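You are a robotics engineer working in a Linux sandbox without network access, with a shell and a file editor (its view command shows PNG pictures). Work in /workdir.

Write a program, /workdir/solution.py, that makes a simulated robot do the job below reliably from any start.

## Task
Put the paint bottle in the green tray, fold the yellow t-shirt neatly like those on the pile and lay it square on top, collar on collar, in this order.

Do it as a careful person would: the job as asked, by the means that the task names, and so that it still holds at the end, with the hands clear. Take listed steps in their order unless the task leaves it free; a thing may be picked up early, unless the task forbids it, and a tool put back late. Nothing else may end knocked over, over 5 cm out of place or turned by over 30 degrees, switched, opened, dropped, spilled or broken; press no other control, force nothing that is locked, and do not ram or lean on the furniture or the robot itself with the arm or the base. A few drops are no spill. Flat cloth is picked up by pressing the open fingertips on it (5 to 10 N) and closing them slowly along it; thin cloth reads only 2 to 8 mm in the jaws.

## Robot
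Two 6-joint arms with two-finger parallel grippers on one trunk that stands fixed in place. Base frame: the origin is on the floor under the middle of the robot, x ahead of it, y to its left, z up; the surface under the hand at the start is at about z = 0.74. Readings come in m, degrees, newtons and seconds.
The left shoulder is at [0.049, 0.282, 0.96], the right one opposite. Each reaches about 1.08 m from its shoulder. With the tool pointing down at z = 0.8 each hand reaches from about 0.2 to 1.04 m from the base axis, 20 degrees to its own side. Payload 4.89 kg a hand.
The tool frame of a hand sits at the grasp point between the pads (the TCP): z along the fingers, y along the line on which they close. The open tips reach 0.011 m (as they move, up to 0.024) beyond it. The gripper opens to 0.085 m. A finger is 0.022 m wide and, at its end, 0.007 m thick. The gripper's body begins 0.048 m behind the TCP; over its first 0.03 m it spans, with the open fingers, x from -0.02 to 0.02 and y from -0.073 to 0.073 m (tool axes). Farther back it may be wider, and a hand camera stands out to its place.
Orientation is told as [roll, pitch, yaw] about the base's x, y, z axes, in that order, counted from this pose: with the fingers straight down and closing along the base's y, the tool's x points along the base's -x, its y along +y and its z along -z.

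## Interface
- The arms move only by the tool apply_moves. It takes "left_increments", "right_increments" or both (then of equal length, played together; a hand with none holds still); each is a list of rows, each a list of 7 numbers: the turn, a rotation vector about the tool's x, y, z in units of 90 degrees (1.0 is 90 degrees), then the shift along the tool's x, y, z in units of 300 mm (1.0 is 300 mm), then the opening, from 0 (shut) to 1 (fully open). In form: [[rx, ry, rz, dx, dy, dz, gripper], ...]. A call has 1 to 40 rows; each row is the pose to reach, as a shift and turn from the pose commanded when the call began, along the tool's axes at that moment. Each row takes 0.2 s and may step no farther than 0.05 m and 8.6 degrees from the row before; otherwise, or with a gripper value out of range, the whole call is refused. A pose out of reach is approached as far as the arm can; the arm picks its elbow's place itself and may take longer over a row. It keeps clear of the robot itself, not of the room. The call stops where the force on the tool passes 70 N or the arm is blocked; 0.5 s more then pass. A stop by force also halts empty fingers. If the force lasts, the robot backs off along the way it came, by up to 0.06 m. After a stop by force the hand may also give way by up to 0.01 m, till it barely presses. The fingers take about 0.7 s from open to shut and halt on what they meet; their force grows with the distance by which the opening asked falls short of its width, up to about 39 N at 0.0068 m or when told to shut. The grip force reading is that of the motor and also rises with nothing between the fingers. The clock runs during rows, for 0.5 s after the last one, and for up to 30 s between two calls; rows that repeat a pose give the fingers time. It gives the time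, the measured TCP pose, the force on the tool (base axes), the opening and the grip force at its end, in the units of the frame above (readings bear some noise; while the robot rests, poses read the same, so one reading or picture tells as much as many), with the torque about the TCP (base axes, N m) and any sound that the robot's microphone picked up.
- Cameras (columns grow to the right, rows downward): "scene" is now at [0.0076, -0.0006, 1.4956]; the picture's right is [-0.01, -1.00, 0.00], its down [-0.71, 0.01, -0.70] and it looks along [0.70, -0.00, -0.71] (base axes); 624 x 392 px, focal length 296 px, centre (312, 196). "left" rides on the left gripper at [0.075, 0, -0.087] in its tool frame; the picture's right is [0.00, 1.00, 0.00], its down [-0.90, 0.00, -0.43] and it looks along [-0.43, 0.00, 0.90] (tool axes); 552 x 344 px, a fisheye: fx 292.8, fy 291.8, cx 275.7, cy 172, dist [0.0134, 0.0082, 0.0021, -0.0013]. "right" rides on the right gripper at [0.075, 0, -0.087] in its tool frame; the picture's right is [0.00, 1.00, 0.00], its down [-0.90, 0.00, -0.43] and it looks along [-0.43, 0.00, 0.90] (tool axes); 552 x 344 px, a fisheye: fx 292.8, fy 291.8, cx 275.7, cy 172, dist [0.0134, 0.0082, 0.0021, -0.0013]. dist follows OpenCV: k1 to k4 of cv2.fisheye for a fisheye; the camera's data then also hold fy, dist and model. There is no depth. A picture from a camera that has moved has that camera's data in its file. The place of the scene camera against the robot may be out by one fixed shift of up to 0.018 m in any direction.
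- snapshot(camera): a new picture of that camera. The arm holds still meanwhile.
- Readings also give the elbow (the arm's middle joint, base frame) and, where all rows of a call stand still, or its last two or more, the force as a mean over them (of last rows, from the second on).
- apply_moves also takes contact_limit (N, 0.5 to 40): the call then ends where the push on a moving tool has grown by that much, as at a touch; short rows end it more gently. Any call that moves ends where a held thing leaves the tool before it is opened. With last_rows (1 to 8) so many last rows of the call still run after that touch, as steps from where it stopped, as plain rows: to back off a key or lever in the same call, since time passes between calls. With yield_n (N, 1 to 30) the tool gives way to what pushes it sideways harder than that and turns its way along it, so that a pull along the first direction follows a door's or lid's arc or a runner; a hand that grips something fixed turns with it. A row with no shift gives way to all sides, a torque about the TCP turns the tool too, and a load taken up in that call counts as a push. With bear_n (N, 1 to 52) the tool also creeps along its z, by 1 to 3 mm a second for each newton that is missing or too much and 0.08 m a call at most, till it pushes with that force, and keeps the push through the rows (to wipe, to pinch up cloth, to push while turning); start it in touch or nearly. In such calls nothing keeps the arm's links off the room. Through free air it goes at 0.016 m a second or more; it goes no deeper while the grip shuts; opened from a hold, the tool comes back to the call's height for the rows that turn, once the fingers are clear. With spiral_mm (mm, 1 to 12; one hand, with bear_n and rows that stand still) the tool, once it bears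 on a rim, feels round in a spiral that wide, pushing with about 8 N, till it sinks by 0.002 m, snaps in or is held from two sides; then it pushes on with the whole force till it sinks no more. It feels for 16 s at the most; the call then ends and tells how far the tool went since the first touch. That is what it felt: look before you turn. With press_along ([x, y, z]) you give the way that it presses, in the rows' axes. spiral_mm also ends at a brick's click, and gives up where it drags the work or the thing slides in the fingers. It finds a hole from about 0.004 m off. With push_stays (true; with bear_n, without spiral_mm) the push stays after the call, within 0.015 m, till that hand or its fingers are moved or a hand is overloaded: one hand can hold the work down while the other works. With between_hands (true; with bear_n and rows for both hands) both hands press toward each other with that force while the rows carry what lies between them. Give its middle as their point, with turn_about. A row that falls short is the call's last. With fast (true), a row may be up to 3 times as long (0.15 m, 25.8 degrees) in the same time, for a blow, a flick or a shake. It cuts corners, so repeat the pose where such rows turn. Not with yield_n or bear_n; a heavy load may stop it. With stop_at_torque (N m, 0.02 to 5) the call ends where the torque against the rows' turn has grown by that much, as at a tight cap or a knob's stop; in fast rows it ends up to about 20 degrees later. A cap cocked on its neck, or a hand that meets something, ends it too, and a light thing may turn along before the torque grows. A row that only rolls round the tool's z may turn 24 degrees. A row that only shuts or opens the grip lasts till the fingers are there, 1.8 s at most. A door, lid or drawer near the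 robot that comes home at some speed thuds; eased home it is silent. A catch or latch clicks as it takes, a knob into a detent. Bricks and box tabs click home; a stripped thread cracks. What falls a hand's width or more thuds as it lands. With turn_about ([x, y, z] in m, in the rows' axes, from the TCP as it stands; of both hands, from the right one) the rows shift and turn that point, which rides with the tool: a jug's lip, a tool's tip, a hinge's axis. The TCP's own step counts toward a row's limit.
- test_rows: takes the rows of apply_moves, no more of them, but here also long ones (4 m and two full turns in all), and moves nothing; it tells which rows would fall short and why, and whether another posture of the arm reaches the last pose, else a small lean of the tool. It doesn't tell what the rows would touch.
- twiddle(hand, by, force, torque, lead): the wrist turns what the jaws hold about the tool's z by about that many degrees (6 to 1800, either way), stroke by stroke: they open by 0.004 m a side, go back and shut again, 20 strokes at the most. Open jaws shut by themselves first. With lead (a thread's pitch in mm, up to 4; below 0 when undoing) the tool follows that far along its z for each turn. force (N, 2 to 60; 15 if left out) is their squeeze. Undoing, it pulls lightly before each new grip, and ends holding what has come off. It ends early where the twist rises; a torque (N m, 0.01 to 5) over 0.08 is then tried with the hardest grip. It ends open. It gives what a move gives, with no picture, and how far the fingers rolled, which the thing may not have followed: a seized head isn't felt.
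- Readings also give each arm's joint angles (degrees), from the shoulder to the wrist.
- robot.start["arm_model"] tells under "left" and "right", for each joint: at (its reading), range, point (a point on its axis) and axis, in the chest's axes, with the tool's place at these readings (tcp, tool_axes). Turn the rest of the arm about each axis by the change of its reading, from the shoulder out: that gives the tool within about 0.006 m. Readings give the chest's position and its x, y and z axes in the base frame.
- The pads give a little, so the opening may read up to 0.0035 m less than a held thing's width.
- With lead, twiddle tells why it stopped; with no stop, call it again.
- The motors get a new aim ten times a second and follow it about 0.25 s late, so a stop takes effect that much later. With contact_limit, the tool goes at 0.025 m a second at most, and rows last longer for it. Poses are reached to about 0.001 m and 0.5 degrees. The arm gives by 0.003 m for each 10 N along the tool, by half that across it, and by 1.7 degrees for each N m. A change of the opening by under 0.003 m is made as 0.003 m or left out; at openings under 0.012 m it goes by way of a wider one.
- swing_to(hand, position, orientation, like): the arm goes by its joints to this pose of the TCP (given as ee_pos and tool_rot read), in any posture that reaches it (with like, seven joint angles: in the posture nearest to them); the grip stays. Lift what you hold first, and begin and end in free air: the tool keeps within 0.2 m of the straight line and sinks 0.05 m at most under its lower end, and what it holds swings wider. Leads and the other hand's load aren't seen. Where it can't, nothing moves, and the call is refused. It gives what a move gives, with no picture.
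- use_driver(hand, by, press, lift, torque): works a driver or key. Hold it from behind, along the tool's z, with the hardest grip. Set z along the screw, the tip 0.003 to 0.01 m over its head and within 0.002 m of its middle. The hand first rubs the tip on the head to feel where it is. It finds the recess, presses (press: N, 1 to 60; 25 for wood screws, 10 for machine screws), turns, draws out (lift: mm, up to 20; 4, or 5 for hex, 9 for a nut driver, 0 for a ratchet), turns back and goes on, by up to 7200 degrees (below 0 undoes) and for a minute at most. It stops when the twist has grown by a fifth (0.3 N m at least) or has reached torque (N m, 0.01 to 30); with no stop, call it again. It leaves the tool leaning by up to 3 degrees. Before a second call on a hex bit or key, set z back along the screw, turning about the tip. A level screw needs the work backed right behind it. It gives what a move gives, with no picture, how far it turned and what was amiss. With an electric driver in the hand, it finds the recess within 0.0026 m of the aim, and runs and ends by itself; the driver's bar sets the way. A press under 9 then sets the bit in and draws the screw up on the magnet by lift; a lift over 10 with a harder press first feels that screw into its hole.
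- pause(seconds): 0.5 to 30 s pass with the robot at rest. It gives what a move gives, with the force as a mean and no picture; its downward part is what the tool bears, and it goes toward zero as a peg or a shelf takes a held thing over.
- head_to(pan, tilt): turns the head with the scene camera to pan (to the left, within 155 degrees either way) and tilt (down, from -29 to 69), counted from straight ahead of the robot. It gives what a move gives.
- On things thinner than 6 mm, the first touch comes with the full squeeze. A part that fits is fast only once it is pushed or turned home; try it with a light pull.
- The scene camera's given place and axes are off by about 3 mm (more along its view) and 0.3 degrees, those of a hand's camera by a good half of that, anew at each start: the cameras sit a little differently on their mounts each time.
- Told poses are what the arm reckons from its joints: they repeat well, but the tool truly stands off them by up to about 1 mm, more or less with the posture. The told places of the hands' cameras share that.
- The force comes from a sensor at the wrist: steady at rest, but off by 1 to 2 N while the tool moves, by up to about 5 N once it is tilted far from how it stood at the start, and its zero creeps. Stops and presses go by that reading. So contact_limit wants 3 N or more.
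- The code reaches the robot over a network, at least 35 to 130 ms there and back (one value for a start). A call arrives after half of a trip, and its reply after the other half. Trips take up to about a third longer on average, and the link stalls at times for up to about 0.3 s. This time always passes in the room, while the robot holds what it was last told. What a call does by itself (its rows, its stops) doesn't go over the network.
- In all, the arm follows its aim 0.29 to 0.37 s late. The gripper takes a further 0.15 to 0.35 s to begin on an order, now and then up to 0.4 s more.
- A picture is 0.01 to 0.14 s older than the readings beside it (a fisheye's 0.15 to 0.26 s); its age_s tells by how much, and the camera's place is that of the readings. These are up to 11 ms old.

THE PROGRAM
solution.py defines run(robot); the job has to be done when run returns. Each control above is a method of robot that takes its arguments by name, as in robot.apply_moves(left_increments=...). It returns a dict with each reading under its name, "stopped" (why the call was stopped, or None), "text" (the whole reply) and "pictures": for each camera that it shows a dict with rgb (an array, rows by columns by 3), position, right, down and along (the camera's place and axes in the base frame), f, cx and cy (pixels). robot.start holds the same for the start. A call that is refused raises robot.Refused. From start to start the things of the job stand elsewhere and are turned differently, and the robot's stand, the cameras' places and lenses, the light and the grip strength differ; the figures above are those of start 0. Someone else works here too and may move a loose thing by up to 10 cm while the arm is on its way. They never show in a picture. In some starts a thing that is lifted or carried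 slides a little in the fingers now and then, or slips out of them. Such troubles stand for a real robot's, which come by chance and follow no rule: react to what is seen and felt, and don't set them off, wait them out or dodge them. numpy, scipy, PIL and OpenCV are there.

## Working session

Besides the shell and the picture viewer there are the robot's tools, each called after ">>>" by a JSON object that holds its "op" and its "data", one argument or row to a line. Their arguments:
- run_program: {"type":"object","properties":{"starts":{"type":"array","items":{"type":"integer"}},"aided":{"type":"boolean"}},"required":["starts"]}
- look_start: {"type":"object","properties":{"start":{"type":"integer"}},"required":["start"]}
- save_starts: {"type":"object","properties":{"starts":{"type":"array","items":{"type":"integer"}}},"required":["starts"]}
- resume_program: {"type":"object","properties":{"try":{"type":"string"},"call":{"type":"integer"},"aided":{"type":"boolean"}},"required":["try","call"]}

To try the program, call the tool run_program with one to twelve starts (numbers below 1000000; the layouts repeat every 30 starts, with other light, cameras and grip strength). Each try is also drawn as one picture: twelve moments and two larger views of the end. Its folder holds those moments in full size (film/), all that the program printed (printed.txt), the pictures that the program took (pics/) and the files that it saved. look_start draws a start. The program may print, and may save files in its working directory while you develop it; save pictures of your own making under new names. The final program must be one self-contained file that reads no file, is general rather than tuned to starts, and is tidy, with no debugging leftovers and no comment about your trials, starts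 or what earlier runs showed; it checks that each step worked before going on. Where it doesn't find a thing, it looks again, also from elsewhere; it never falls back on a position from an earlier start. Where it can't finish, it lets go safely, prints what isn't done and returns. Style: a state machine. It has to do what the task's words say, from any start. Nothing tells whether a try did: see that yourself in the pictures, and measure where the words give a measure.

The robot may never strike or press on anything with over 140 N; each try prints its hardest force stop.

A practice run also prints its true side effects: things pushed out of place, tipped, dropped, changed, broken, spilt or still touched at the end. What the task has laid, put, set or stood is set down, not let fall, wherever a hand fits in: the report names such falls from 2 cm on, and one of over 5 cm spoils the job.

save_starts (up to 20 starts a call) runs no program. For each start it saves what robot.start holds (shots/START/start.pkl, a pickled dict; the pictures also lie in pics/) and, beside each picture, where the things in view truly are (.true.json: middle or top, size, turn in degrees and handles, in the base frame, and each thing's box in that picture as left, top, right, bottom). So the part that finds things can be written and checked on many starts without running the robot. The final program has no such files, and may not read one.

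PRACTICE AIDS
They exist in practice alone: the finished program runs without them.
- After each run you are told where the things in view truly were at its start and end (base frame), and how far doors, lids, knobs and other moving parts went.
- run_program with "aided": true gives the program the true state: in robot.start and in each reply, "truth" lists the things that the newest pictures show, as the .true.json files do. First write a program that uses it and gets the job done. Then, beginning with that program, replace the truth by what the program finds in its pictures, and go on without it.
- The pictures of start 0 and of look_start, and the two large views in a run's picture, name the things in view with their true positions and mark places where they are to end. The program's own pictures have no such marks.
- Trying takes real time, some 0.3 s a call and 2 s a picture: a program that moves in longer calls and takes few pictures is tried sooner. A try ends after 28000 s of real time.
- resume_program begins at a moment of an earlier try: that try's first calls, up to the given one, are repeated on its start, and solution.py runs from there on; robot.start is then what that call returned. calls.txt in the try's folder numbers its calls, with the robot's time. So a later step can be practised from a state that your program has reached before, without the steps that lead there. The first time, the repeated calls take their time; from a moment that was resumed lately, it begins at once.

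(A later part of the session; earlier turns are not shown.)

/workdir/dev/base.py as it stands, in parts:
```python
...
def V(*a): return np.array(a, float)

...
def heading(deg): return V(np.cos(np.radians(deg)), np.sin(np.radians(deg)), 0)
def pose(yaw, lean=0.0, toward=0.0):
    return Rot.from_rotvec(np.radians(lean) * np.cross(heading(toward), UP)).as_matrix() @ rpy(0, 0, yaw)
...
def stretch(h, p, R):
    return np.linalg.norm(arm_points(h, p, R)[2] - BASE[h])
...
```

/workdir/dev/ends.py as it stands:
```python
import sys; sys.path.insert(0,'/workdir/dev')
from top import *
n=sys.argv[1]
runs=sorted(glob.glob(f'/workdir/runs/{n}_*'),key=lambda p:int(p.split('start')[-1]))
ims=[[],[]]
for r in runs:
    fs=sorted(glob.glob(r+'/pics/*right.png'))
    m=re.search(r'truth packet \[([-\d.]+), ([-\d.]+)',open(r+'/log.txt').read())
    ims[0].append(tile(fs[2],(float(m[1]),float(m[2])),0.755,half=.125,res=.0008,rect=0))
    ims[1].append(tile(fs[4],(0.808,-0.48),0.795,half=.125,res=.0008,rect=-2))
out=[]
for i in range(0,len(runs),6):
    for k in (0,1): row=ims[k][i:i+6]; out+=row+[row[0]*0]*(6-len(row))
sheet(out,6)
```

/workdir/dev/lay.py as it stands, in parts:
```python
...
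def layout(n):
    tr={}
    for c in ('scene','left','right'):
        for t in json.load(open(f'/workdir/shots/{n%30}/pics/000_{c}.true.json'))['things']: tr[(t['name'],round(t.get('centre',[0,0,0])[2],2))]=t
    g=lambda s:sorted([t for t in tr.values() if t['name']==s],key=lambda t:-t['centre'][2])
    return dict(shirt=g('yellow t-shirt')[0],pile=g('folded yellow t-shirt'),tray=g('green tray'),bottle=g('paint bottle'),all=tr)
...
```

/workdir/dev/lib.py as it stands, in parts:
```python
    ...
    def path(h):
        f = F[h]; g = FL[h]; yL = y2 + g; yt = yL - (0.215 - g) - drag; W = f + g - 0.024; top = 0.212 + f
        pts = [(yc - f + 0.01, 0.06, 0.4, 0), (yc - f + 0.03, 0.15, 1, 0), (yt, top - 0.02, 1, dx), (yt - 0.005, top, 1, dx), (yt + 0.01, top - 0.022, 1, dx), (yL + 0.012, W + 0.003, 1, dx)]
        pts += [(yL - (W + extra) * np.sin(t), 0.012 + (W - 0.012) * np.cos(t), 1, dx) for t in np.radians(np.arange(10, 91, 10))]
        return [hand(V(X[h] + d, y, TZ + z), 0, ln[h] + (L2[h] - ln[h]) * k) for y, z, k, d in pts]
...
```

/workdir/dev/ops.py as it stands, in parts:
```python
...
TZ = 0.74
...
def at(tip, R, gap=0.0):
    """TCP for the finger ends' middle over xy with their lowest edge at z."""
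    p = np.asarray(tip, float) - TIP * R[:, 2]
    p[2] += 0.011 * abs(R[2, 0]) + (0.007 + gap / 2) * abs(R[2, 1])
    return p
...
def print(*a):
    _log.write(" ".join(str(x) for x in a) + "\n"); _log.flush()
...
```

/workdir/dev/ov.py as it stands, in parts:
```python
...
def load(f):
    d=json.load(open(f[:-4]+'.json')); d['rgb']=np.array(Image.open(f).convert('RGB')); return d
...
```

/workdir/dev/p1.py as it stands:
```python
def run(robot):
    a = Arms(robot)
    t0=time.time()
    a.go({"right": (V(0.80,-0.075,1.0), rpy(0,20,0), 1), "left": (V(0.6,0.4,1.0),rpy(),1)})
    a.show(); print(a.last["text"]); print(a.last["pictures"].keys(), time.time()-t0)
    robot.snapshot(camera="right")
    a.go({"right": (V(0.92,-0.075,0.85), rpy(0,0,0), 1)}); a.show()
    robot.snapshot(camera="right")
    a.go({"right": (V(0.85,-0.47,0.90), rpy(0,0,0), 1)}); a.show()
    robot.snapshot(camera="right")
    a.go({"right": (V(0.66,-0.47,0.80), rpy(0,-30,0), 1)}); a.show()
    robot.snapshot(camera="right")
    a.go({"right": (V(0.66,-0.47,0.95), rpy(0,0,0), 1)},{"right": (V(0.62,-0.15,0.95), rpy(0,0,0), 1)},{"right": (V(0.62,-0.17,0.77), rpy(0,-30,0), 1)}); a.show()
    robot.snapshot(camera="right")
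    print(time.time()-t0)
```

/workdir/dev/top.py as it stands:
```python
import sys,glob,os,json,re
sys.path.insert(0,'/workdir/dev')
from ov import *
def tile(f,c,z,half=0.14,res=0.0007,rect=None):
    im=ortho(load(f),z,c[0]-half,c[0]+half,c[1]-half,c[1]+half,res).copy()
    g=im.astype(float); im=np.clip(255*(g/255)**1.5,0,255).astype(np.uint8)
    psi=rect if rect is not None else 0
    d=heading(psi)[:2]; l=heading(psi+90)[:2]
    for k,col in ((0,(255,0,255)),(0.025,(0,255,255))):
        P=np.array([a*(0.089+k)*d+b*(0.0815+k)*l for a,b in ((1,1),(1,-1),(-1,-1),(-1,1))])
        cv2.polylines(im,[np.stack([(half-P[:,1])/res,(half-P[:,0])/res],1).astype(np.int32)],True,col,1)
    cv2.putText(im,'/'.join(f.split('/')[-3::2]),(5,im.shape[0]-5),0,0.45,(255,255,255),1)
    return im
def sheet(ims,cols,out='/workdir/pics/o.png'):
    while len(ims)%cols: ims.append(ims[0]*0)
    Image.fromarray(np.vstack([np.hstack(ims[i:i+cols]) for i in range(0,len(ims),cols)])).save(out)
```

>>> {"op": "run_program", "data": {
  "starts": [1444,1474,1504,1534,1564,1594,1624,1654,1684,1714,1744,1774],
  "aided": true
}}

```text
start 1444: the program ran to its end; ended at 107 s after 34 calls; force stops 0; side effects: none; picture: runs/019_start1444/film.png
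truly, at the start (base frame, m): paint bottle middle [0.827, -0.309, 0.79], turned -105.0 degrees; green tray inside top [0.765, 0.2, 0.744], turned -85.0 degrees; yellow t-shirt middle [0.849, -0.075, 0.742], its own corners (two of the hem, then the upper outer ends) [[0.666, 0.059, 0.742], [0.666, -0.21, 0.745], [0.936, -0.285, 0.743], [0.937, 0.134, 0.743]], the middle of its top edge [1.01, -0.075, 0.742], 100% lying open; folded yellow t-shirt middle [0.808, -0.48, 0.77], turned -92.0 degrees; green tray middle [0.765, 0.2, 0.75], turned -85.0 degrees; folded yellow t-shirt middle [0.804, -0.48, 0.75], turned -95.0 degrees
truly, at the end (base frame, m): paint bottle middle [0.765, 0.2, 0.794], turned -73.0 degrees; green tray inside top [0.765, 0.2, 0.744], turned -85.0 degrees; yellow t-shirt middle [0.791, -0.486, 0.794], its own corners (two of the hem, then the upper outer ends) [[0.875, -0.439, 0.788], [0.849, -0.535, 0.788], [0.849, -0.473, 0.793], [0.813, -0.499, 0.785]], the middle of its top edge [0.881, -0.495, 0.782], 29% lying open; folded yellow t-shirt middle [0.808, -0.48, 0.77], turned -92.0 degrees; folded yellow t-shirt middle [0.804, -0.48, 0.75], turned -95.0 degrees; green tray middle [0.765, 0.2, 0.75], turned -85.0 degrees; paint pot strip middle [0.81, 0.65, 0.748], turned -12.0 degrees

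start 1474: the program ran to its end; ended at 103 s after 34 calls; force stops 0; side effects: none; picture: runs/019_start1474/film.png
truly, at the start (base frame, m): paint bottle middle [0.827, -0.309, 0.79], turned -105.0 degrees; green tray inside top [0.765, 0.2, 0.744], turned -85.0 degrees; yellow t-shirt middle [0.849, -0.075, 0.742], its own corners (two of the hem, then the upper outer ends) [[0.666, 0.059, 0.742], [0.666, -0.21, 0.745], [0.936, -0.285, 0.743], [0.937, 0.134, 0.743]], the middle of its top edge [1.01, -0.075, 0.742], 100% lying open; green tray middle [0.765, 0.2, 0.75], turned -85.0 degrees; folded yellow t-shirt middle [0.808, -0.48, 0.77], turned -92.0 degrees; folded yellow t-shirt middle [0.804, -0.48, 0.75], turned -95.0 degrees
truly, at the end (base frame, m): paint bottle middle [0.764, 0.201, 0.794], turned -72.0 degrees; green tray inside top [0.765, 0.2, 0.744], turned -85.0 degrees; yellow t-shirt middle [0.8, -0.479, 0.793], its own corners (two of the hem, then the upper outer ends) [[0.878, -0.448, 0.789], [0.869, -0.52, 0.791], [0.853, -0.458, 0.793], [0.858, -0.497, 0.795]], the middle of its top edge [0.89, -0.489, 0.786], 29% lying open; folded yellow t-shirt middle [0.804, -0.48, 0.75], turned -95.0 degrees; folded yellow t-shirt middle [0.808, -0.48, 0.77], turned -92.0 degrees; green tray middle [0.765, 0.2, 0.75], turned -85.0 degrees; paint pot strip middle [0.81, 0.65, 0.748], turned -12.0 degrees

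start 1504: the program ran to its end; ended at 110 s after 34 calls; force stops 0; side effects: none; picture: runs/019_start1504/film.png
truly, at the start (base frame, m): paint bottle middle [0.827, -0.309, 0.79], turned -105.0 degrees; green tray inside top [0.765, 0.2, 0.744], turned -85.0 degrees; yellow t-shirt middle [0.849, -0.075, 0.742], its own corners (two of the hem, then the upper outer ends) [[0.666, 0.059, 0.742], [0.666, -0.21, 0.745], [0.936, -0.285, 0.743], [0.937, 0.134, 0.743]], the middle of its top edge [1.01, -0.075, 0.742], 100% lying open; folded yellow t-shirt middle [0.808, -0.48, 0.77], turned -92.0 degrees; folded yellow t-shirt middle [0.804, -0.48, 0.75], turned -95.0 degrees; green tray middle [0.765, 0.2, 0.75], turned -85.0 degrees
truly, at the end (base frame, m): paint bottle middle [0.838, -0.227, 0.79], turned -110.0 degrees; green tray inside top [0.765, 0.2, 0.744], turned -85.0 degrees; yellow t-shirt middle [0.8, -0.478, 0.793], its own corners (two of the hem, then the upper outer ends) [[0.876, -0.449, 0.791], [0.871, -0.542, 0.79], [0.837, -0.433, 0.796], [0.833, -0.517, 0.792]], the middle of its top edge [0.886, -0.479, 0.783], 28% lying open; folded yellow t-shirt middle [0.808, -0.48, 0.77], turned -92.0 degrees; folded yellow t-shirt middle [0.804, -0.48, 0.75], turned -95.0 degrees; green tray middle [0.765, 0.2, 0.75], turned -85.0 degrees; paint pot strip middle [0.81, 0.65, 0.748], turned -12.0 degrees

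start 1534: the program ran to its end; ended at 105 s after 34 calls; force stops 0; side effects: none; picture: runs/019_start1534/film.png
truly, at the start (base frame, m): paint bottle middle [0.827, -0.309, 0.79], turned -105.0 degrees; green tray inside top [0.765, 0.2, 0.744], turned -85.0 degrees; yellow t-shirt middle [0.849, -0.075, 0.742], its own corners (two of the hem, then the upper outer ends) [[0.666, 0.059, 0.742], [0.666, -0.21, 0.745], [0.936, -0.285, 0.743], [0.937, 0.134, 0.743]], the middle of its top edge [1.01, -0.075, 0.742], 100% lying open; green tray middle [0.765, 0.2, 0.75], turned -85.0 degrees; folded yellow t-shirt middle [0.808, -0.48, 0.77], turned -92.0 degrees; folded yellow t-shirt middle [0.804, -0.48, 0.75], turned -95.0 degrees
truly, at the end (base frame, m): paint bottle middle [0.765, 0.201, 0.794], turned -75.0 degrees; green tray inside top [0.765, 0.2, 0.744], turned -85.0 degrees; yellow t-shirt middle [0.792, -0.477, 0.793], its own corners (two of the hem, then the upper outer ends) [[0.869, -0.441, 0.79], [0.869, -0.526, 0.789], [0.828, -0.432, 0.794], [0.817, -0.525, 0.796]], the middle of its top edge [0.883, -0.477, 0.783], 28% lying open; folded yellow t-shirt middle [0.808, -0.48, 0.77], turned -92.0 degrees; folded yellow t-shirt middle [0.804, -0.48, 0.75], turned -95.0 degrees; green tray middle [0.765, 0.2, 0.75], turned -85.0 degrees; paint pot strip middle [0.81, 0.65, 0.748], turned -12.0 degrees

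start 1564: the program ran to its end; ended at 106 s after 34 calls; force stops 0; side effects: none; picture: runs/019_start1564/film.png
truly, at the start (base frame, m): paint bottle middle [0.827, -0.309, 0.79], turned -105.0 degrees; green tray inside top [0.765, 0.2, 0.744], turned -84.0 degrees; yellow t-shirt middle [0.849, -0.075, 0.742], its own corners (two of the hem, then the upper outer ends) [[0.666, 0.06, 0.742], [0.667, -0.209, 0.745], [0.936, -0.284, 0.743], [0.936, 0.134, 0.743]], the middle of its top edge [1.01, -0.075, 0.742], 100% lying open; folded yellow t-shirt middle [0.808, -0.48, 0.77], turned -92.0 degrees; folded yellow t-shirt middle [0.804, -0.479, 0.75], turned -95.0 degrees; green tray middle [0.765, 0.2, 0.75], turned -84.0 degrees
truly, at the end (base frame, m): paint bottle middle [0.765, 0.2, 0.794], turned -73.0 degrees; green tray inside top [0.765, 0.2, 0.744], turned -84.0 degrees; yellow t-shirt middle [0.802, -0.483, 0.792], its own corners (two of the hem, then the upper outer ends) [[0.89, -0.437, 0.79], [0.867, -0.548, 0.788], [0.854, -0.474, 0.79], [0.845, -0.517, 0.786]], the middle of its top edge [0.883, -0.504, 0.783], 30% lying open; folded yellow t-shirt middle [0.808, -0.48, 0.77], turned -92.0 degrees; folded yellow t-shirt middle [0.804, -0.479, 0.75], turned -95.0 degrees; green tray middle [0.765, 0.2, 0.75], turned -84.0 degrees; paint pot strip middle [0.81, 0.65, 0.748], turned -12.0 degrees

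start 1594: the program ran to its end; ended at 112 s after 34 calls; force stops 0; side effects: none; picture: runs/019_start1594/film.png
truly, at the start (base frame, m): paint bottle middle [0.827, -0.309, 0.79], turned -105.0 degrees; green tray inside top [0.765, 0.2, 0.744], turned -85.0 degrees; yellow t-shirt middle [0.849, -0.075, 0.742], its own corners (two of the hem, then the upper outer ends) [[0.666, 0.059, 0.742], [0.666, -0.21, 0.745], [0.936, -0.285, 0.743], [0.937, 0.134, 0.743]], the middle of its top edge [1.01, -0.075, 0.742], 100% lying open; green tray middle [0.765, 0.2, 0.75], turned -85.0 degrees
truly, at the end (base frame, m): paint bottle middle [0.765, 0.2, 0.794], turned -72.0 degrees; green tray inside top [0.765, 0.2, 0.744], turned -85.0 degrees; yellow t-shirt middle [0.812, -0.482, 0.792], its own corners (two of the hem, then the upper outer ends) [[0.887, -0.448, 0.789], [0.875, -0.538, 0.791], [0.868, -0.478, 0.791], [0.851, -0.516, 0.789]], the middle of its top edge [0.9, -0.487, 0.778], 30% lying open; folded yellow t-shirt middle [0.808, -0.48, 0.77], turned -92.0 degrees; folded yellow t-shirt middle [0.804, -0.48, 0.75], turned -95.0 degrees; green tray middle [0.765, 0.2, 0.75], turned -85.0 degrees; paint pot strip middle [0.81, 0.65, 0.748], turned -12.0 degrees

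start 1624: the program ran to its end; ended at 107 s after 34 calls; force stops 0; side effects: none; picture: runs/019_start1624/film.png
truly, at the start (base frame, m): paint bottle middle [0.827, -0.309, 0.79], turned -105.0 degrees; green tray inside top [0.765, 0.2, 0.744], turned -85.0 degrees; yellow t-shirt middle [0.849, -0.075, 0.742], its own corners (two of the hem, then the upper outer ends) [[0.666, 0.059, 0.742], [0.666, -0.21, 0.745], [0.936, -0.285, 0.743], [0.937, 0.134, 0.743]], the middle of its top edge [1.01, -0.075, 0.742], 100% lying open; folded yellow t-shirt middle [0.808, -0.48, 0.77], turned -92.0 degrees; folded yellow t-shirt middle [0.804, -0.48, 0.75], turned -95.0 degrees; green tray middle [0.765, 0.2, 0.75], turned -85.0 degrees
truly, at the end (base frame, m): paint bottle middle [0.765, 0.2, 0.794], turned -73.0 degrees; green tray inside top [0.765, 0.2, 0.744], turned -85.0 degrees; yellow t-shirt middle [0.797, -0.478, 0.792], its own corners (two of the hem, then the upper outer ends) [[0.889, -0.42, 0.79], [0.874, -0.533, 0.791], [0.858, -0.488, 0.79], [0.845, -0.496, 0.786]], the middle of its top edge [0.883, -0.481, 0.79], 30% lying open; folded yellow t-shirt middle [0.804, -0.48, 0.75], turned -95.0 degrees; folded yellow t-shirt middle [0.808, -0.48, 0.77], turned -92.0 degrees; green tray middle [0.765, 0.2, 0.75], turned -85.0 degrees; paint pot strip middle [0.81, 0.65, 0.748], turned -12.0 degrees

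start 1654: the program ran to its end; ended at 109 s after 34 calls; force stops 0; side effects: none; picture: runs/019_start1654/film.png
truly, at the start (base frame, m): paint bottle middle [0.827, -0.309, 0.79], turned -105.0 degrees; green tray inside top [0.765, 0.2, 0.744], turned -85.0 degrees; yellow t-shirt middle [0.849, -0.075, 0.742], its own corners (two of the hem, then the upper outer ends) [[0.666, 0.059, 0.742], [0.666, -0.21, 0.745], [0.936, -0.285, 0.743], [0.937, 0.134, 0.743]], the middle of its top edge [1.01, -0.075, 0.742], 100% lying open; green tray middle [0.765, 0.2, 0.75], turned -85.0 degrees
truly, at the end (base frame, m): paint bottle middle [0.765, 0.2, 0.794], turned -73.0 degrees; green tray inside top [0.765, 0.2, 0.744], turned -85.0 degrees; yellow t-shirt middle [0.805, -0.484, 0.792], its own corners (two of the hem, then the upper outer ends) [[0.886, -0.44, 0.788], [0.87, -0.548, 0.789], [0.862, -0.481, 0.791], [0.86, -0.502, 0.785]], the middle of its top edge [0.892, -0.495, 0.782], 30% lying open; folded yellow t-shirt middle [0.807, -0.48, 0.77], turned -92.0 degrees; folded yellow t-shirt middle [0.804, -0.48, 0.75], turned -95.0 degrees; green tray middle [0.765, 0.2, 0.75], turned -85.0 degrees; paint pot strip middle [0.81, 0.65, 0.748], turned -12.0 degrees

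start 1684: the program ran to its end; ended at 107 s after 34 calls; force stops 0; side effects: none; picture: runs/019_start1684/film.png
truly, at the start (base frame, m): paint bottle middle [0.827, -0.309, 0.79], turned -105.0 degrees; green tray inside top [0.765, 0.2, 0.744], turned -85.0 degrees; yellow t-shirt middle [0.849, -0.075, 0.742], its own corners (two of the hem, then the upper outer ends) [[0.666, 0.059, 0.742], [0.666, -0.21, 0.745], [0.936, -0.285, 0.743], [0.937, 0.134, 0.743]], the middle of its top edge [1.01, -0.075, 0.742], 100% lying open; green tray middle [0.765, 0.2, 0.75], turned -85.0 degrees
truly, at the end (base frame, m): paint bottle middle [0.765, 0.199, 0.794], turned -73.0 degrees; green tray inside top [0.765, 0.2, 0.744], turned -85.0 degrees; yellow t-shirt middle [0.791, -0.482, 0.791], its own corners (two of the hem, then the upper outer ends) [[0.874, -0.444, 0.788], [0.864, -0.54, 0.79], [0.857, -0.481, 0.786], [0.826, -0.515, 0.786]], the middle of its top edge [0.879, -0.485, 0.786], 29% lying open; folded yellow t-shirt middle [0.804, -0.48, 0.75], turned -95.0 degrees; folded yellow t-shirt middle [0.808, -0.48, 0.77], turned -92.0 degrees; green tray middle [0.765, 0.2, 0.75], turned -85.0 degrees; paint pot strip middle [0.81, 0.65, 0.748], turned -12.0 degrees

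start 1714: the program ran to its end; ended at 105 s after 34 calls; force stops 0; side effects: none; picture: runs/019_start1714/film.png
truly, at the start (base frame, m): paint bottle middle [0.827, -0.309, 0.79], turned -105.0 degrees; green tray inside top [0.765, 0.2, 0.744], turned -84.0 degrees; yellow t-shirt middle [0.849, -0.075, 0.742], its own corners (two of the hem, then the upper outer ends) [[0.666, 0.06, 0.742], [0.667, -0.209, 0.745], [0.936, -0.284, 0.743], [0.936, 0.134, 0.743]], the middle of its top edge [1.01, -0.075, 0.742], 100% lying open; green tray middle [0.765, 0.2, 0.75], turned -84.0 degrees; folded yellow t-shirt middle [0.808, -0.48, 0.77], turned -92.0 degrees; folded yellow t-shirt middle [0.804, -0.479, 0.75], turned -95.0 degrees
truly, at the end (base frame, m): paint bottle middle [0.765, 0.201, 0.794], turned -73.0 degrees; green tray inside top [0.765, 0.2, 0.744], turned -84.0 degrees; yellow t-shirt middle [0.794, -0.48, 0.793], its own corners (two of the hem, then the upper outer ends) [[0.881, -0.434, 0.788], [0.867, -0.524, 0.79], [0.837, -0.444, 0.793], [0.827, -0.528, 0.79]], the middle of its top edge [0.883, -0.479, 0.787], 28% lying open; folded yellow t-shirt middle [0.807, -0.48, 0.77], turned -93.0 degrees; folded yellow t-shirt middle [0.804, -0.479, 0.75], turned -95.0 degrees; green tray middle [0.765, 0.2, 0.75], turned -84.0 degrees; paint pot strip middle [0.81, 0.65, 0.748], turned -12.0 degrees

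start 1744: the program ran to its end; ended at 111 s after 34 calls; force stops 0; side effects: none; picture: runs/019_start1744/film.png
truly, at the start (base frame, m): paint bottle middle [0.827, -0.309, 0.79], turned -105.0 degrees; green tray inside top [0.765, 0.2, 0.744], turned -84.0 degrees; yellow t-shirt middle [0.849, -0.075, 0.742], its own corners (two of the hem, then the upper outer ends) [[0.666, 0.06, 0.742], [0.667, -0.209, 0.745], [0.936, -0.284, 0.743], [0.936, 0.134, 0.743]], the middle of its top edge [1.01, -0.075, 0.742], 100% lying open; green tray middle [0.765, 0.2, 0.75], turned -84.0 degrees; folded yellow t-shirt middle [0.808, -0.48, 0.77], turned -92.0 degrees; folded yellow t-shirt middle [0.804, -0.479, 0.75], turned -95.0 degrees
truly, at the end (base frame, m): paint bottle middle [0.764, 0.2, 0.794], turned -72.0 degrees; green tray inside top [0.765, 0.2, 0.744], turned -84.0 degrees; yellow t-shirt middle [0.804, -0.484, 0.792], its own corners (two of the hem, then the upper outer ends) [[0.893, -0.441, 0.79], [0.874, -0.557, 0.788], [0.846, -0.447, 0.793], [0.827, -0.535, 0.789]], the middle of its top edge [0.889, -0.504, 0.782], 29% lying open; folded yellow t-shirt middle [0.804, -0.479, 0.75], turned -95.0 degrees; folded yellow t-shirt middle [0.808, -0.48, 0.77], turned -92.0 degrees; green tray middle [0.765, 0.2, 0.75], turned -84.0 degrees; paint pot strip middle [0.81, 0.65, 0.748], turned -12.0 degrees

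start 1774: the program ran to its end; ended at 110 s after 34 calls; force stops 0; side effects: none; picture: runs/019_start1774/film.png
truly, at the start (base frame, m): paint bottle middle [0.827, -0.309, 0.79], turned -105.0 degrees; green tray inside top [0.765, 0.2, 0.744], turned -84.0 degrees; yellow t-shirt middle [0.849, -0.075, 0.742], its own corners (two of the hem, then the upper outer ends) [[0.666, 0.06, 0.742], [0.667, -0.209, 0.745], [0.936, -0.284, 0.743], [0.936, 0.134, 0.743]], the middle of its top edge [1.01, -0.075, 0.742], 100% lying open; green tray middle [0.765, 0.2, 0.75], turned -84.0 degrees; folded yellow t-shirt middle [0.808, -0.48, 0.77], turned -92.0 degrees; folded yellow t-shirt middle [0.804, -0.479, 0.75], turned -95.0 degrees
truly, at the end (base frame, m): paint bottle middle [0.764, 0.2, 0.794], turned -74.0 degrees; green tray inside top [0.765, 0.2, 0.744], turned -84.0 degrees; yellow t-shirt middle [0.802, -0.481, 0.793], its own corners (two of the hem, then the upper outer ends) [[0.885, -0.438, 0.789], [0.87, -0.541, 0.789], [0.854, -0.457, 0.797], [0.844, -0.506, 0.785]], the middle of its top edge [0.889, -0.482, 0.782], 29% lying open; folded yellow t-shirt middle [0.808, -0.48, 0.77], turned -92.0 degrees; folded yellow t-shirt middle [0.804, -0.479, 0.75], turned -95.0 degrees; green tray middle [0.765, 0.2, 0.75], turned -84.0 degrees; paint pot strip middle [0.81, 0.65, 0.748], turned -12.0 degrees
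```

```bash
cd /workdir; for s in $(seq 1444 30 1774); do echo $s $(grep -h -E "variant|widths" runs/019_start$s/log.txt | tr -d "'") $(grep "truth end" runs/019_start$s/log.txt | sed 's/.*top/top/'); done; python3 dev/ends.py 019; python3 - <<'E'
import glob
from PIL import Image
fs=[sorted(glob.glob(f'/workdir/runs/019_start{s}/pics/*right.png'))[-1] for s in (1444,1504,1564,1714)]
im=Image.new('RGB',(1104,688))
for i,f in enumerate(fs): im.paste(Image.open(f).rotate(180),(552*(i%2),344*(i//2)))
im.save('/workdir/pics/a.png')
E
```

```text
1444 variant 0 {v: 0.048, w: 0.06, u: 0.172, H: 0.145} widths [0.153, 0.154, 0.162, 0.17, 0.173, 0.174] top 0.818 0.29
1474 variant 1 {v: 0.048, w: 0.06, u: 0.172, H: 0.145} widths [0.148, 0.155, 0.163, 0.173, 0.18, 0.183] top 0.815 0.29
1504 variant 2 {v: 0.048, w: 0.06, u: 0.172, H: 0.1, fwd: 0.02, back: 0.17, step: 0.025} widths [0.167, 0.149, 0.15, 0.158, 0.163, 0.163] top 0.815 0.28
1534 variant 3 {v: 0.048, w: 0.06, u: 0.172, H: 0.09, fwd: 0.02, back: 0.17, step: 0.025} widths [0.122, 0.152, 0.156, 0.166, 0.168, 0.157] top 0.815 0.28
1564 variant 4 {H: 0.1, fwd: 0.02, back: 0.17, step: 0.025, roll: -10} widths [0.157, 0.17, 0.174, 0.177, 0.18, 0.182] top 0.818 0.3
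1594 variant 5 {H: 0.1, fwd: 0.02, back: 0.17, step: 0.025, roll: -10, w: 0.05} widths [0.162, 0.166, 0.17, 0.173, 0.175, 0.179] top 0.818 0.3
1624 variant 6 {roll: -14} widths [0.154, 0.16, 0.171, 0.187, 0.193, 0.195] top 0.816 0.3
1654 variant 7 {v: 0.054, w: 0.06, u: 0.172, H: 0.145, roll: -11} widths [0.153, 0.16, 0.17, 0.179, 0.189, 0.195] top 0.815 0.3
1684 variant 8 {v: 0.054, w: 0.06, u: 0.172, H: 0.11, fwd: 0.02, back: 0.17, step: 0.025, roll: -8} widths [0.152, 0.162, 0.172, 0.179, 0.181, 0.183] top 0.816 0.29
1714 variant 9 {v: 0.044, w: 0.07, u: 0.172, H: 0.14} widths [0.148, 0.152, 0.157, 0.16, 0.161, 0.16] top 0.821 0.28
1744 variant 10 {H: 0.08, fwd: 0.02, back: 0.17, step: 0.025} widths [0.153, 0.164, 0.164, 0.156, 0.153, 0.15] top 0.815 0.29
1774 variant 11 {H: 0.12, fwd: 0.02, back: 0.17, step: 0.025, v: 0.054, w: 0.05} widths [0.152, 0.156, 0.165, 0.173, 0.17, 0.172] top 0.815 0.29
```

View /workdir/pics/o.png

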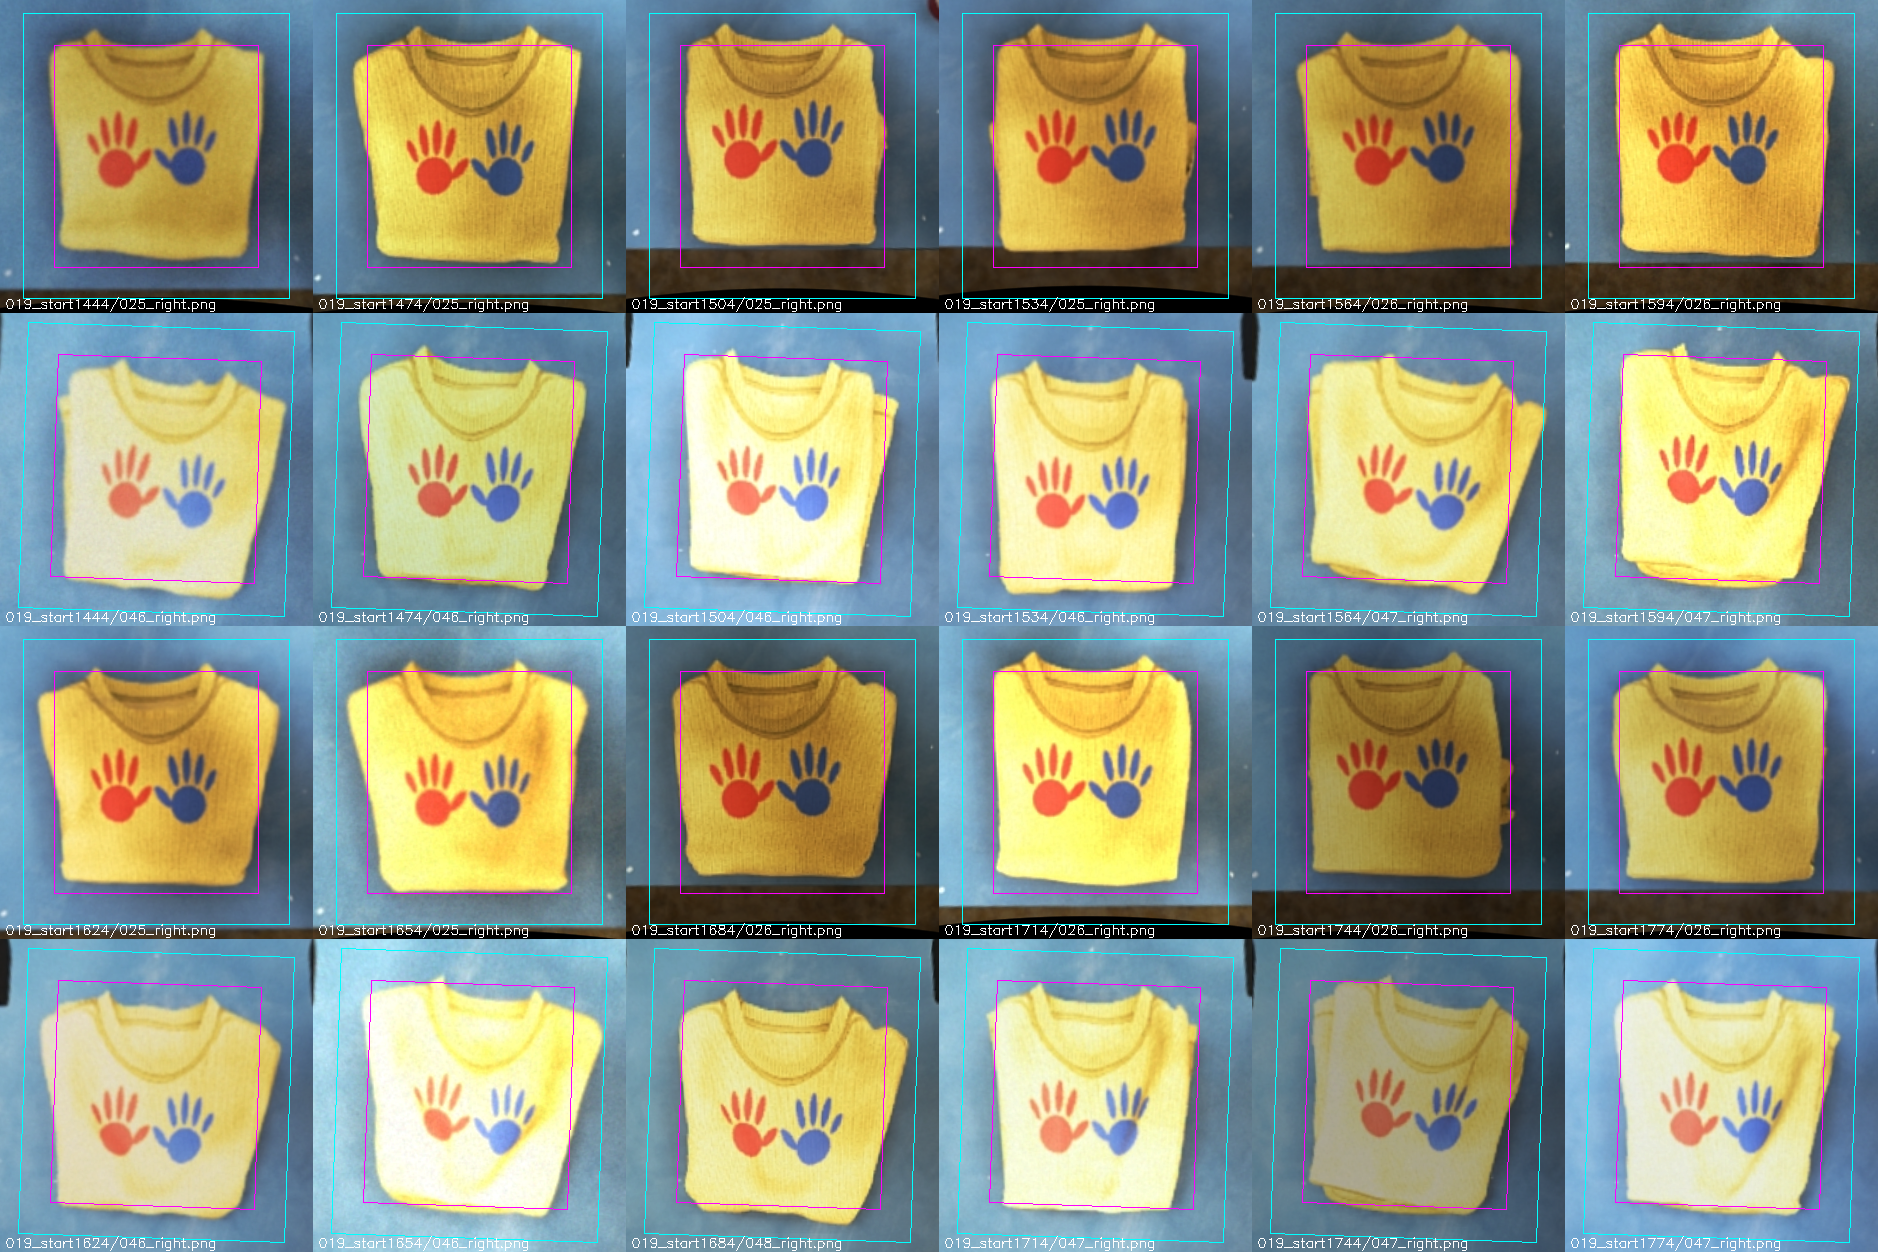

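View /workdir/pics/a.png

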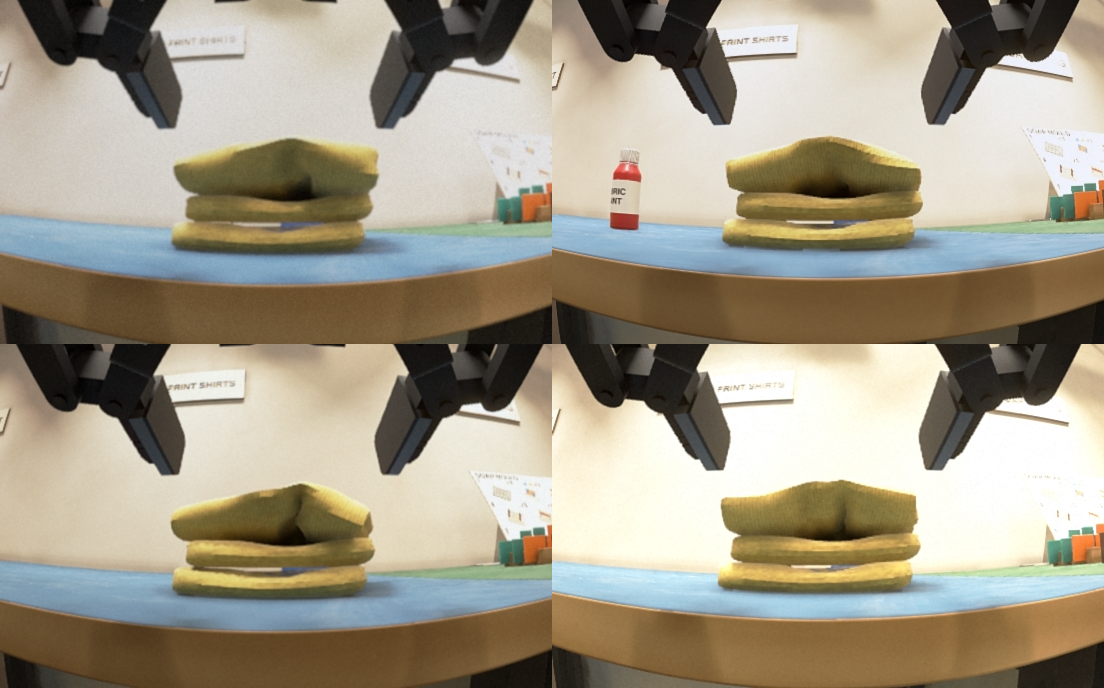

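```bash
cd /workdir
python3 - <<'E'
import sys,json,glob; sys.path.insert(0,'dev')
from lay import *
exec(open('dev/ops.py').read().split('def things')[0])
for n in range(30):
    L=layout(n); s=L['shirt']; x0=s['own_corners'][0][0]; yc=s['centre'][1]
    if not L['pile']: print(n,'no pile'); continue
    P=L['pile'][0]; C=V(*P['centre']); psi=(P['yaw']+90+180)%360-180; d=heading(psi); l=heading(psi+90)
    tape=[t['centre'] for t in L['all'].values() if 'tape' in t['name']]
    T=V(*tape[0]) if tape else V(x0+.564,-.546,0)
    def need(q,yaw):
        az=np.degrees(np.arctan2(q[1]+.42,q[0]-.06))
        for ln in range(0,70):
            R=pose(yaw,ln,psi)
            if stretch('right',at(V(q[0],q[1],TZ),R)+.01*R[:,2],R)<.805: return ln
        return 99
    tr=L['tray'][0]['centre'] if L['tray'] else [0,0]
    print('%2d x0 %.3f yc %6.3f | pile %.3f %.3f psi %3.0f z%.2f| lean at .165: %2d  .2: %2d .235: %2d | tape%s u %.3f v %6.3f | tray dy %.3f dx %.3f | pile dy %.3f'%(n,x0,yc,C[0],C[1],psi,C[2],need(C+.165*d,90+psi),need(C+.2*d,psi),need(C+.235*d,psi),'' if tape else '?',(T-C)@d,(T-C)@l,tr[1]-yc,tr[0]-x0,C[1]-yc), np.round(T[:2],3))
E
```

```text
 0 x0 0.616 yc -0.075 | pile 0.785 -0.473 psi  22 z0.77| lean at .165:  0  .2:  0 .235:  8 | tape? u 0.339 v -0.216 | tray dy 0.268 dx 0.143 | pile dy -0.398 [ 1.18  -0.546]
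 1 x0 0.616 yc -0.075 | pile 0.722 -0.497 psi  -4 z0.77| lean at .165:  0  .2:  0 .235:  0 | tape? u 0.460 v -0.017 | tray dy 0.257 dx 0.094 | pile dy -0.422 [ 1.18  -0.546]
 2 x0 0.666 yc -0.075 | pile 0.779 -0.481 psi   2 z0.77| lean at .165:  0  .2:  2 .235: 10 | tape? u 0.448 v -0.081 | tray dy 0.280 dx 0.133 | pile dy -0.406 [ 1.23  -0.546]
 3 x0 0.667 yc -0.025 | pile 0.824 -0.451 psi  -3 z0.77| lean at .165:  4  .2: 12 .235: 21 | tape? u 0.411 v -0.074 | tray dy 0.221 dx 0.092 | pile dy -0.426 [ 1.231 -0.546]
 4 x0 0.666 yc -0.075 | pile 0.808 -0.480 psi  -2 z0.77| lean at .165:  1  .2:  9 .235: 17 | tape? u 0.424 v -0.051 | tray dy 0.275 dx 0.099 | pile dy -0.405 [ 1.23  -0.546]
5 no pile
 6 x0 0.667 yc -0.025 | pile 0.815 -0.416 psi -10 z0.77| lean at .165:  1  .2:  9 .235: 18 | tape? u 0.432 v -0.056 | tray dy 0.202 dx 0.084 | pile dy -0.391 [ 1.231 -0.546]
 7 x0 0.617 yc  0.025 | pile 0.725 -0.348 psi   6 z0.77| lean at .165:  0  .2:  0 .235:  0 | tape? u 0.433 v -0.245 | tray dy 0.248 dx 0.067 | pile dy -0.373 [ 1.181 -0.546]
 8 x0 0.667 yc  0.025 | pile 0.833 -0.370 psi  20 z0.77| lean at .165:  5  .2: 13 .235: 23 | tape? u 0.314 v -0.302 | tray dy 0.256 dx 0.086 | pile dy -0.395 [ 1.231 -0.546]
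 9 x0 0.667 yc  0.025 | pile 0.814 -0.375 psi -10 z0.77| lean at .165:  1  .2:  9 .235: 18 | tape? u 0.440 v -0.096 | tray dy 0.225 dx 0.059 | pile dy -0.400 [ 1.231 -0.546]
10 x0 0.666 yc -0.125 | pile 0.857 -0.515 psi -23 z0.77| lean at .165: 12  .2: 21 .235: 33 | tape? u 0.355 v  0.117 | tray dy 0.272 dx 0.073 | pile dy -0.390 [ 1.23  -0.546]
11 x0 0.617 yc  0.025 | pile 0.737 -0.387 psi  -2 z0.77| lean at .165:  0  .2:  0 .235:  0 | tape? u 0.449 v -0.143 | tray dy 0.251 dx 0.089 | pile dy -0.412 [ 1.181 -0.546]
12 x0 0.616 yc -0.075 | pile 0.767 -0.446 psi -32 z0.77| lean at .165:  0  .2:  0 .235:  2 | tape? u 0.403 v  0.134 | tray dy 0.217 dx 0.091 | pile dy -0.371 [ 1.18  -0.546]
13 x0 0.667 yc -0.025 | pile 0.890 -0.357 psi  19 z0.77| lean at .165: 20  .2: 31 .235: 47 | tape? u 0.261 v -0.290 | tray dy 0.217 dx 0.079 | pile dy -0.332 [ 1.231 -0.546]
14 x0 0.666 yc -0.075 | pile 0.851 -0.471 psi  22 z0.77| lean at .165:  8  .2: 16 .235: 26 | tape? u 0.323 v -0.212 | tray dy 0.240 dx 0.071 | pile dy -0.396 [ 1.23  -0.546]
15 x0 0.616 yc -0.125 | pile 0.750 -0.482 psi -30 z0.77| lean at .165:  0  .2:  0 .235:  0 | tape? u 0.404 v  0.160 | tray dy 0.240 dx 0.056 | pile dy -0.357 [ 1.18  -0.546]
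16 x0 0.667 yc  0.025 | pile 0.865 -0.351 psi   8 z0.77| lean at .165: 14  .2: 24 .235: 36 | tape? u 0.335 v -0.244 | tray dy 0.291 dx 0.211 | pile dy -0.376 [ 1.231 -0.546]
17 x0 0.617 yc -0.025 | pile 0.736 -0.447 psi -11 z0.77| lean at .165:  0  .2:  0 .235:  0 | tape? u 0.456 v -0.012 | tray dy 0.281 dx 0.127 | pile dy -0.422 [ 1.181 -0.546]
18 x0 0.716 yc -0.075 | pile 0.844 -0.450 psi -19 z0.77| lean at .165:  7  .2: 16 .235: 26 | tape? u 0.444 v  0.051 | tray dy 0.290 dx 0.145 | pile dy -0.375 [ 1.28  -0.546]
19 x0 0.617 yc  0.075 | pile 0.758 -0.310 psi  -6 z0.77| lean at .165:  0  .2:  0 .235:  5 | tape? u 0.445 v -0.190 | tray dy 0.224 dx 0.071 | pile dy -0.385 [ 1.181 -0.546]
20 x0 0.666 yc -0.075 | pile 0.824 -0.490 psi -22 z0.77| lean at .165:  3  .2: 12 .235: 21 | tape? u 0.397 v  0.100 | tray dy 0.276 dx 0.132 | pile dy -0.415 [ 1.23  -0.546]
21 x0 0.666 yc -0.125 | pile 0.824 -0.549 psi  27 z0.77| lean at .165:  0  .2:  8 .235: 16 | tape? u 0.363 v -0.182 | tray dy 0.270 dx 0.113 | pile dy -0.424 [ 1.23  -0.546]
22 x0 0.616 yc -0.025 | pile 0.767 -0.438 psi  17 z0.77| lean at .165:  0  .2:  0 .235:  5 | tape? u 0.363 v -0.224 | tray dy 0.287 dx 0.102 | pile dy -0.413 [ 1.18  -0.546]
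23 x0 0.666 yc -0.075 | pile 0.862 -0.437 psi -15 z0.77| lean at .165: 12  .2: 21 .235: 33 | tape? u 0.384 v -0.010 | tray dy 0.261 dx 0.083 | pile dy -0.362 [ 1.23  -0.546]
24 no pile
25 x0 0.616 yc  0.025 | pile 0.788 -0.341 psi  -4 z0.77| lean at .165:  0  .2:  4 .235: 12 | tape? u 0.405 v -0.177 | tray dy 0.255 dx 0.089 | pile dy -0.366 [ 1.18  -0.546]
26 x0 0.617 yc -0.025 | pile 0.761 -0.448 psi  -6 z0.77| lean at .165:  0  .2:  0 .235:  5 | tape? u 0.428 v -0.054 | tray dy 0.215 dx 0.066 | pile dy -0.423 [ 1.181 -0.546]
27 x0 0.666 yc -0.125 | pile 0.894 -0.488 psi  -4 z0.77| lean at .165: 22  .2: 33 .235: 99 | tape? u 0.339 v -0.034 | tray dy 0.213 dx 0.078 | pile dy -0.363 [ 1.23  -0.546]
28 x0 0.616 yc -0.075 | pile 0.819 -0.440 psi  24 z0.77| lean at .165:  0  .2:  8 .235: 16 | tape? u 0.287 v -0.244 | tray dy 0.292 dx 0.118 | pile dy -0.365 [ 1.18  -0.546]
29 x0 0.666 yc -0.125 | pile 0.803 -0.526 psi -36 z0.77| lean at .165:  0  .2:  5 .235: 13 | tape? u 0.357 v  0.235 | tray dy 0.254 dx 0.094 | pile dy -0.401 [ 1.23  -0.546]
```

```bash
cd /workdir && python3 - <<'E'
import pickle,pprint
s=pickle.load(open('shots/4/start.pkl','rb'))
pprint.pprint(s['arm_model']['right'],width=200,compact=True)
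print([k for k in s if k not in('pictures','arm_model','text')])
print(s['right_joint angles'],s['right_tool_rot'],s['right_ee_pos'])
E
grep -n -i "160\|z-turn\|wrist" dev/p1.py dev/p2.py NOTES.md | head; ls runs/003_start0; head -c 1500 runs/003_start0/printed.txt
```

```text
{'at': [-4.66, -5.58, 0.0, 108.29, 102.71, 90.03, -4.74],
 'axis': [[0.0, 0.0, 1.0], [0.0813, 0.9967, 0.0], [0.0, 0.0, 0.0], [0.0813, 0.9967, 0.0], [-0.0813, -0.9967, 0.0], [-0.9967, 0.0813, 0.0], [0.0, -0.0005, -1.0]],
 'point': [[0.06, -0.42, 0.0], [0.0712, -0.2825, 0.0], [0.0712, -0.2825, 0.0], [0.0194, -0.4097, 0.423], [0.4005, -0.4407, 0.3367], [0.4108, -0.3142, 0.3367], [0.5105, -0.3223, 0.2367]],
 'range': [[-170.0, 170.0], [-95.0, 112.0], [0.0, 0.0], [2.0, 164.0], [-66.0, 273.0], [-170.0, 170.0], [-175.0, 175.0]],
 'slides': [False, False, False, False, False, False, False],
 'tcp': [0.5105, -0.3224, 0.0947],
 'tool_axes': [[-1.0, -0.0013, 0.0], [-0.0013, 1.0, -0.0005], [0.0, -0.0005, -1.0]]}
['stopped', 't', 'left_ee_pos', 'left_tool_rot', 'left_force', 'left_ft_torque', 'left_finger_gap', 'left_finger_force', 'left_joint angles', 'left_elbow', 'right_ee_pos', 'right_tool_rot', 'right_force', 'right_ft_torque', 'right_finger_gap', 'right_finger_force', 'right_joint angles', 'right_elbow', 'chest position', 'chest axes', 'head pan, tilt']
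[-4.7, -5.6, 0.0, 108.3, 102.7, 90.0, -4.7] [0.0, 0.0, 0.1] [0.5106, -0.3224, 1.0547]
calls.txt
film
film.png
pics
printed.txt
solution.py
 t 2.3 None | l [0.6, 0.4004, 1.0006] [-0.1, -0.1, 0.0] F[-0.2, -0.6, 0.6] gap 0.0851 f0.0 | r [0.7852, -0.0958, 1.0075] [0.0, 17.8, 0.0] F[0.3, 0.7, -0.3] gap 0.0851 f0.0
t: 2.3
left_ee_pos: [0.6, 0.4004, 1.0006]
left_tool_rot: [-0.1, -0.1, 0.0]
left_force: [-0.2, -0.6, 0.6]
left_ft_torque: [0.09, -0.04, 0.0]
left_finger_gap: 0.0851
left_finger_force: 0.0
left_joint angles: [-12.3, 7.7, 0.0, 103.0, 110.8, 89.9, -12.3]
left_elbow: [0.1169, 0.4251, 1.3809]
right_ee_pos: [0.7852, -0.0958, 1.0075]
right_tool_rot: [0.0, 17.8, 0.0]
right_force: [0.3, 0.7, -0.3]
right_ft_torque: [-0.12, 0.08, 0.02]
right_finger_gap: 0.0851
right_finger_force: 0.0
right_joint angles: [13.1, 67.2, 0.0, 1.5, 51.3, 86.1, 12.5]
right_elbow: [0.44, -0.3241, 1.1249]
right hand out of reach, approached as far as the arm can: row 7 (row 7: joint 3 at its end (1 is at the shoulder); short by 0.027 m and 2.0 degrees)
left joints allow a turn about the tool's z of: [160.0, -180.0]
right joints allow a turn about the tool's z of: [160.0, -180.0]
chest position: [-0.0, 0.0, 0.9602]
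chest axes: [[1.0, 0.0001, 0.0001], [-0.0001, 1.0, -0.0001], [-0.0001, 0.0001, 1.0]]
head pan, tilt: [-0.4, 45.4]
dict_keys([]) 2.5465471744537354
 t 4.0 None | l [0.6001, 0.4004, 1.0003] [0.0, 0.0, 0.0] F[-0.2, -0.3, 0.4] gap 0.0851 f0.1 | r [0.881, -0.0819, 0.8935] [0.4, 4.8, 0.0] F[-0.2, 0.2, 0.1] gap 0.0851 f0.1
 t 7.7 None | l [0.6, 0.4007, 1.0003] [0.0, 0.0, 0.0] F[0.1, -0.4, 0.4] gap 0.0851 f0.0 | r [0.8507, -0.4693, 0.9011] [-
```

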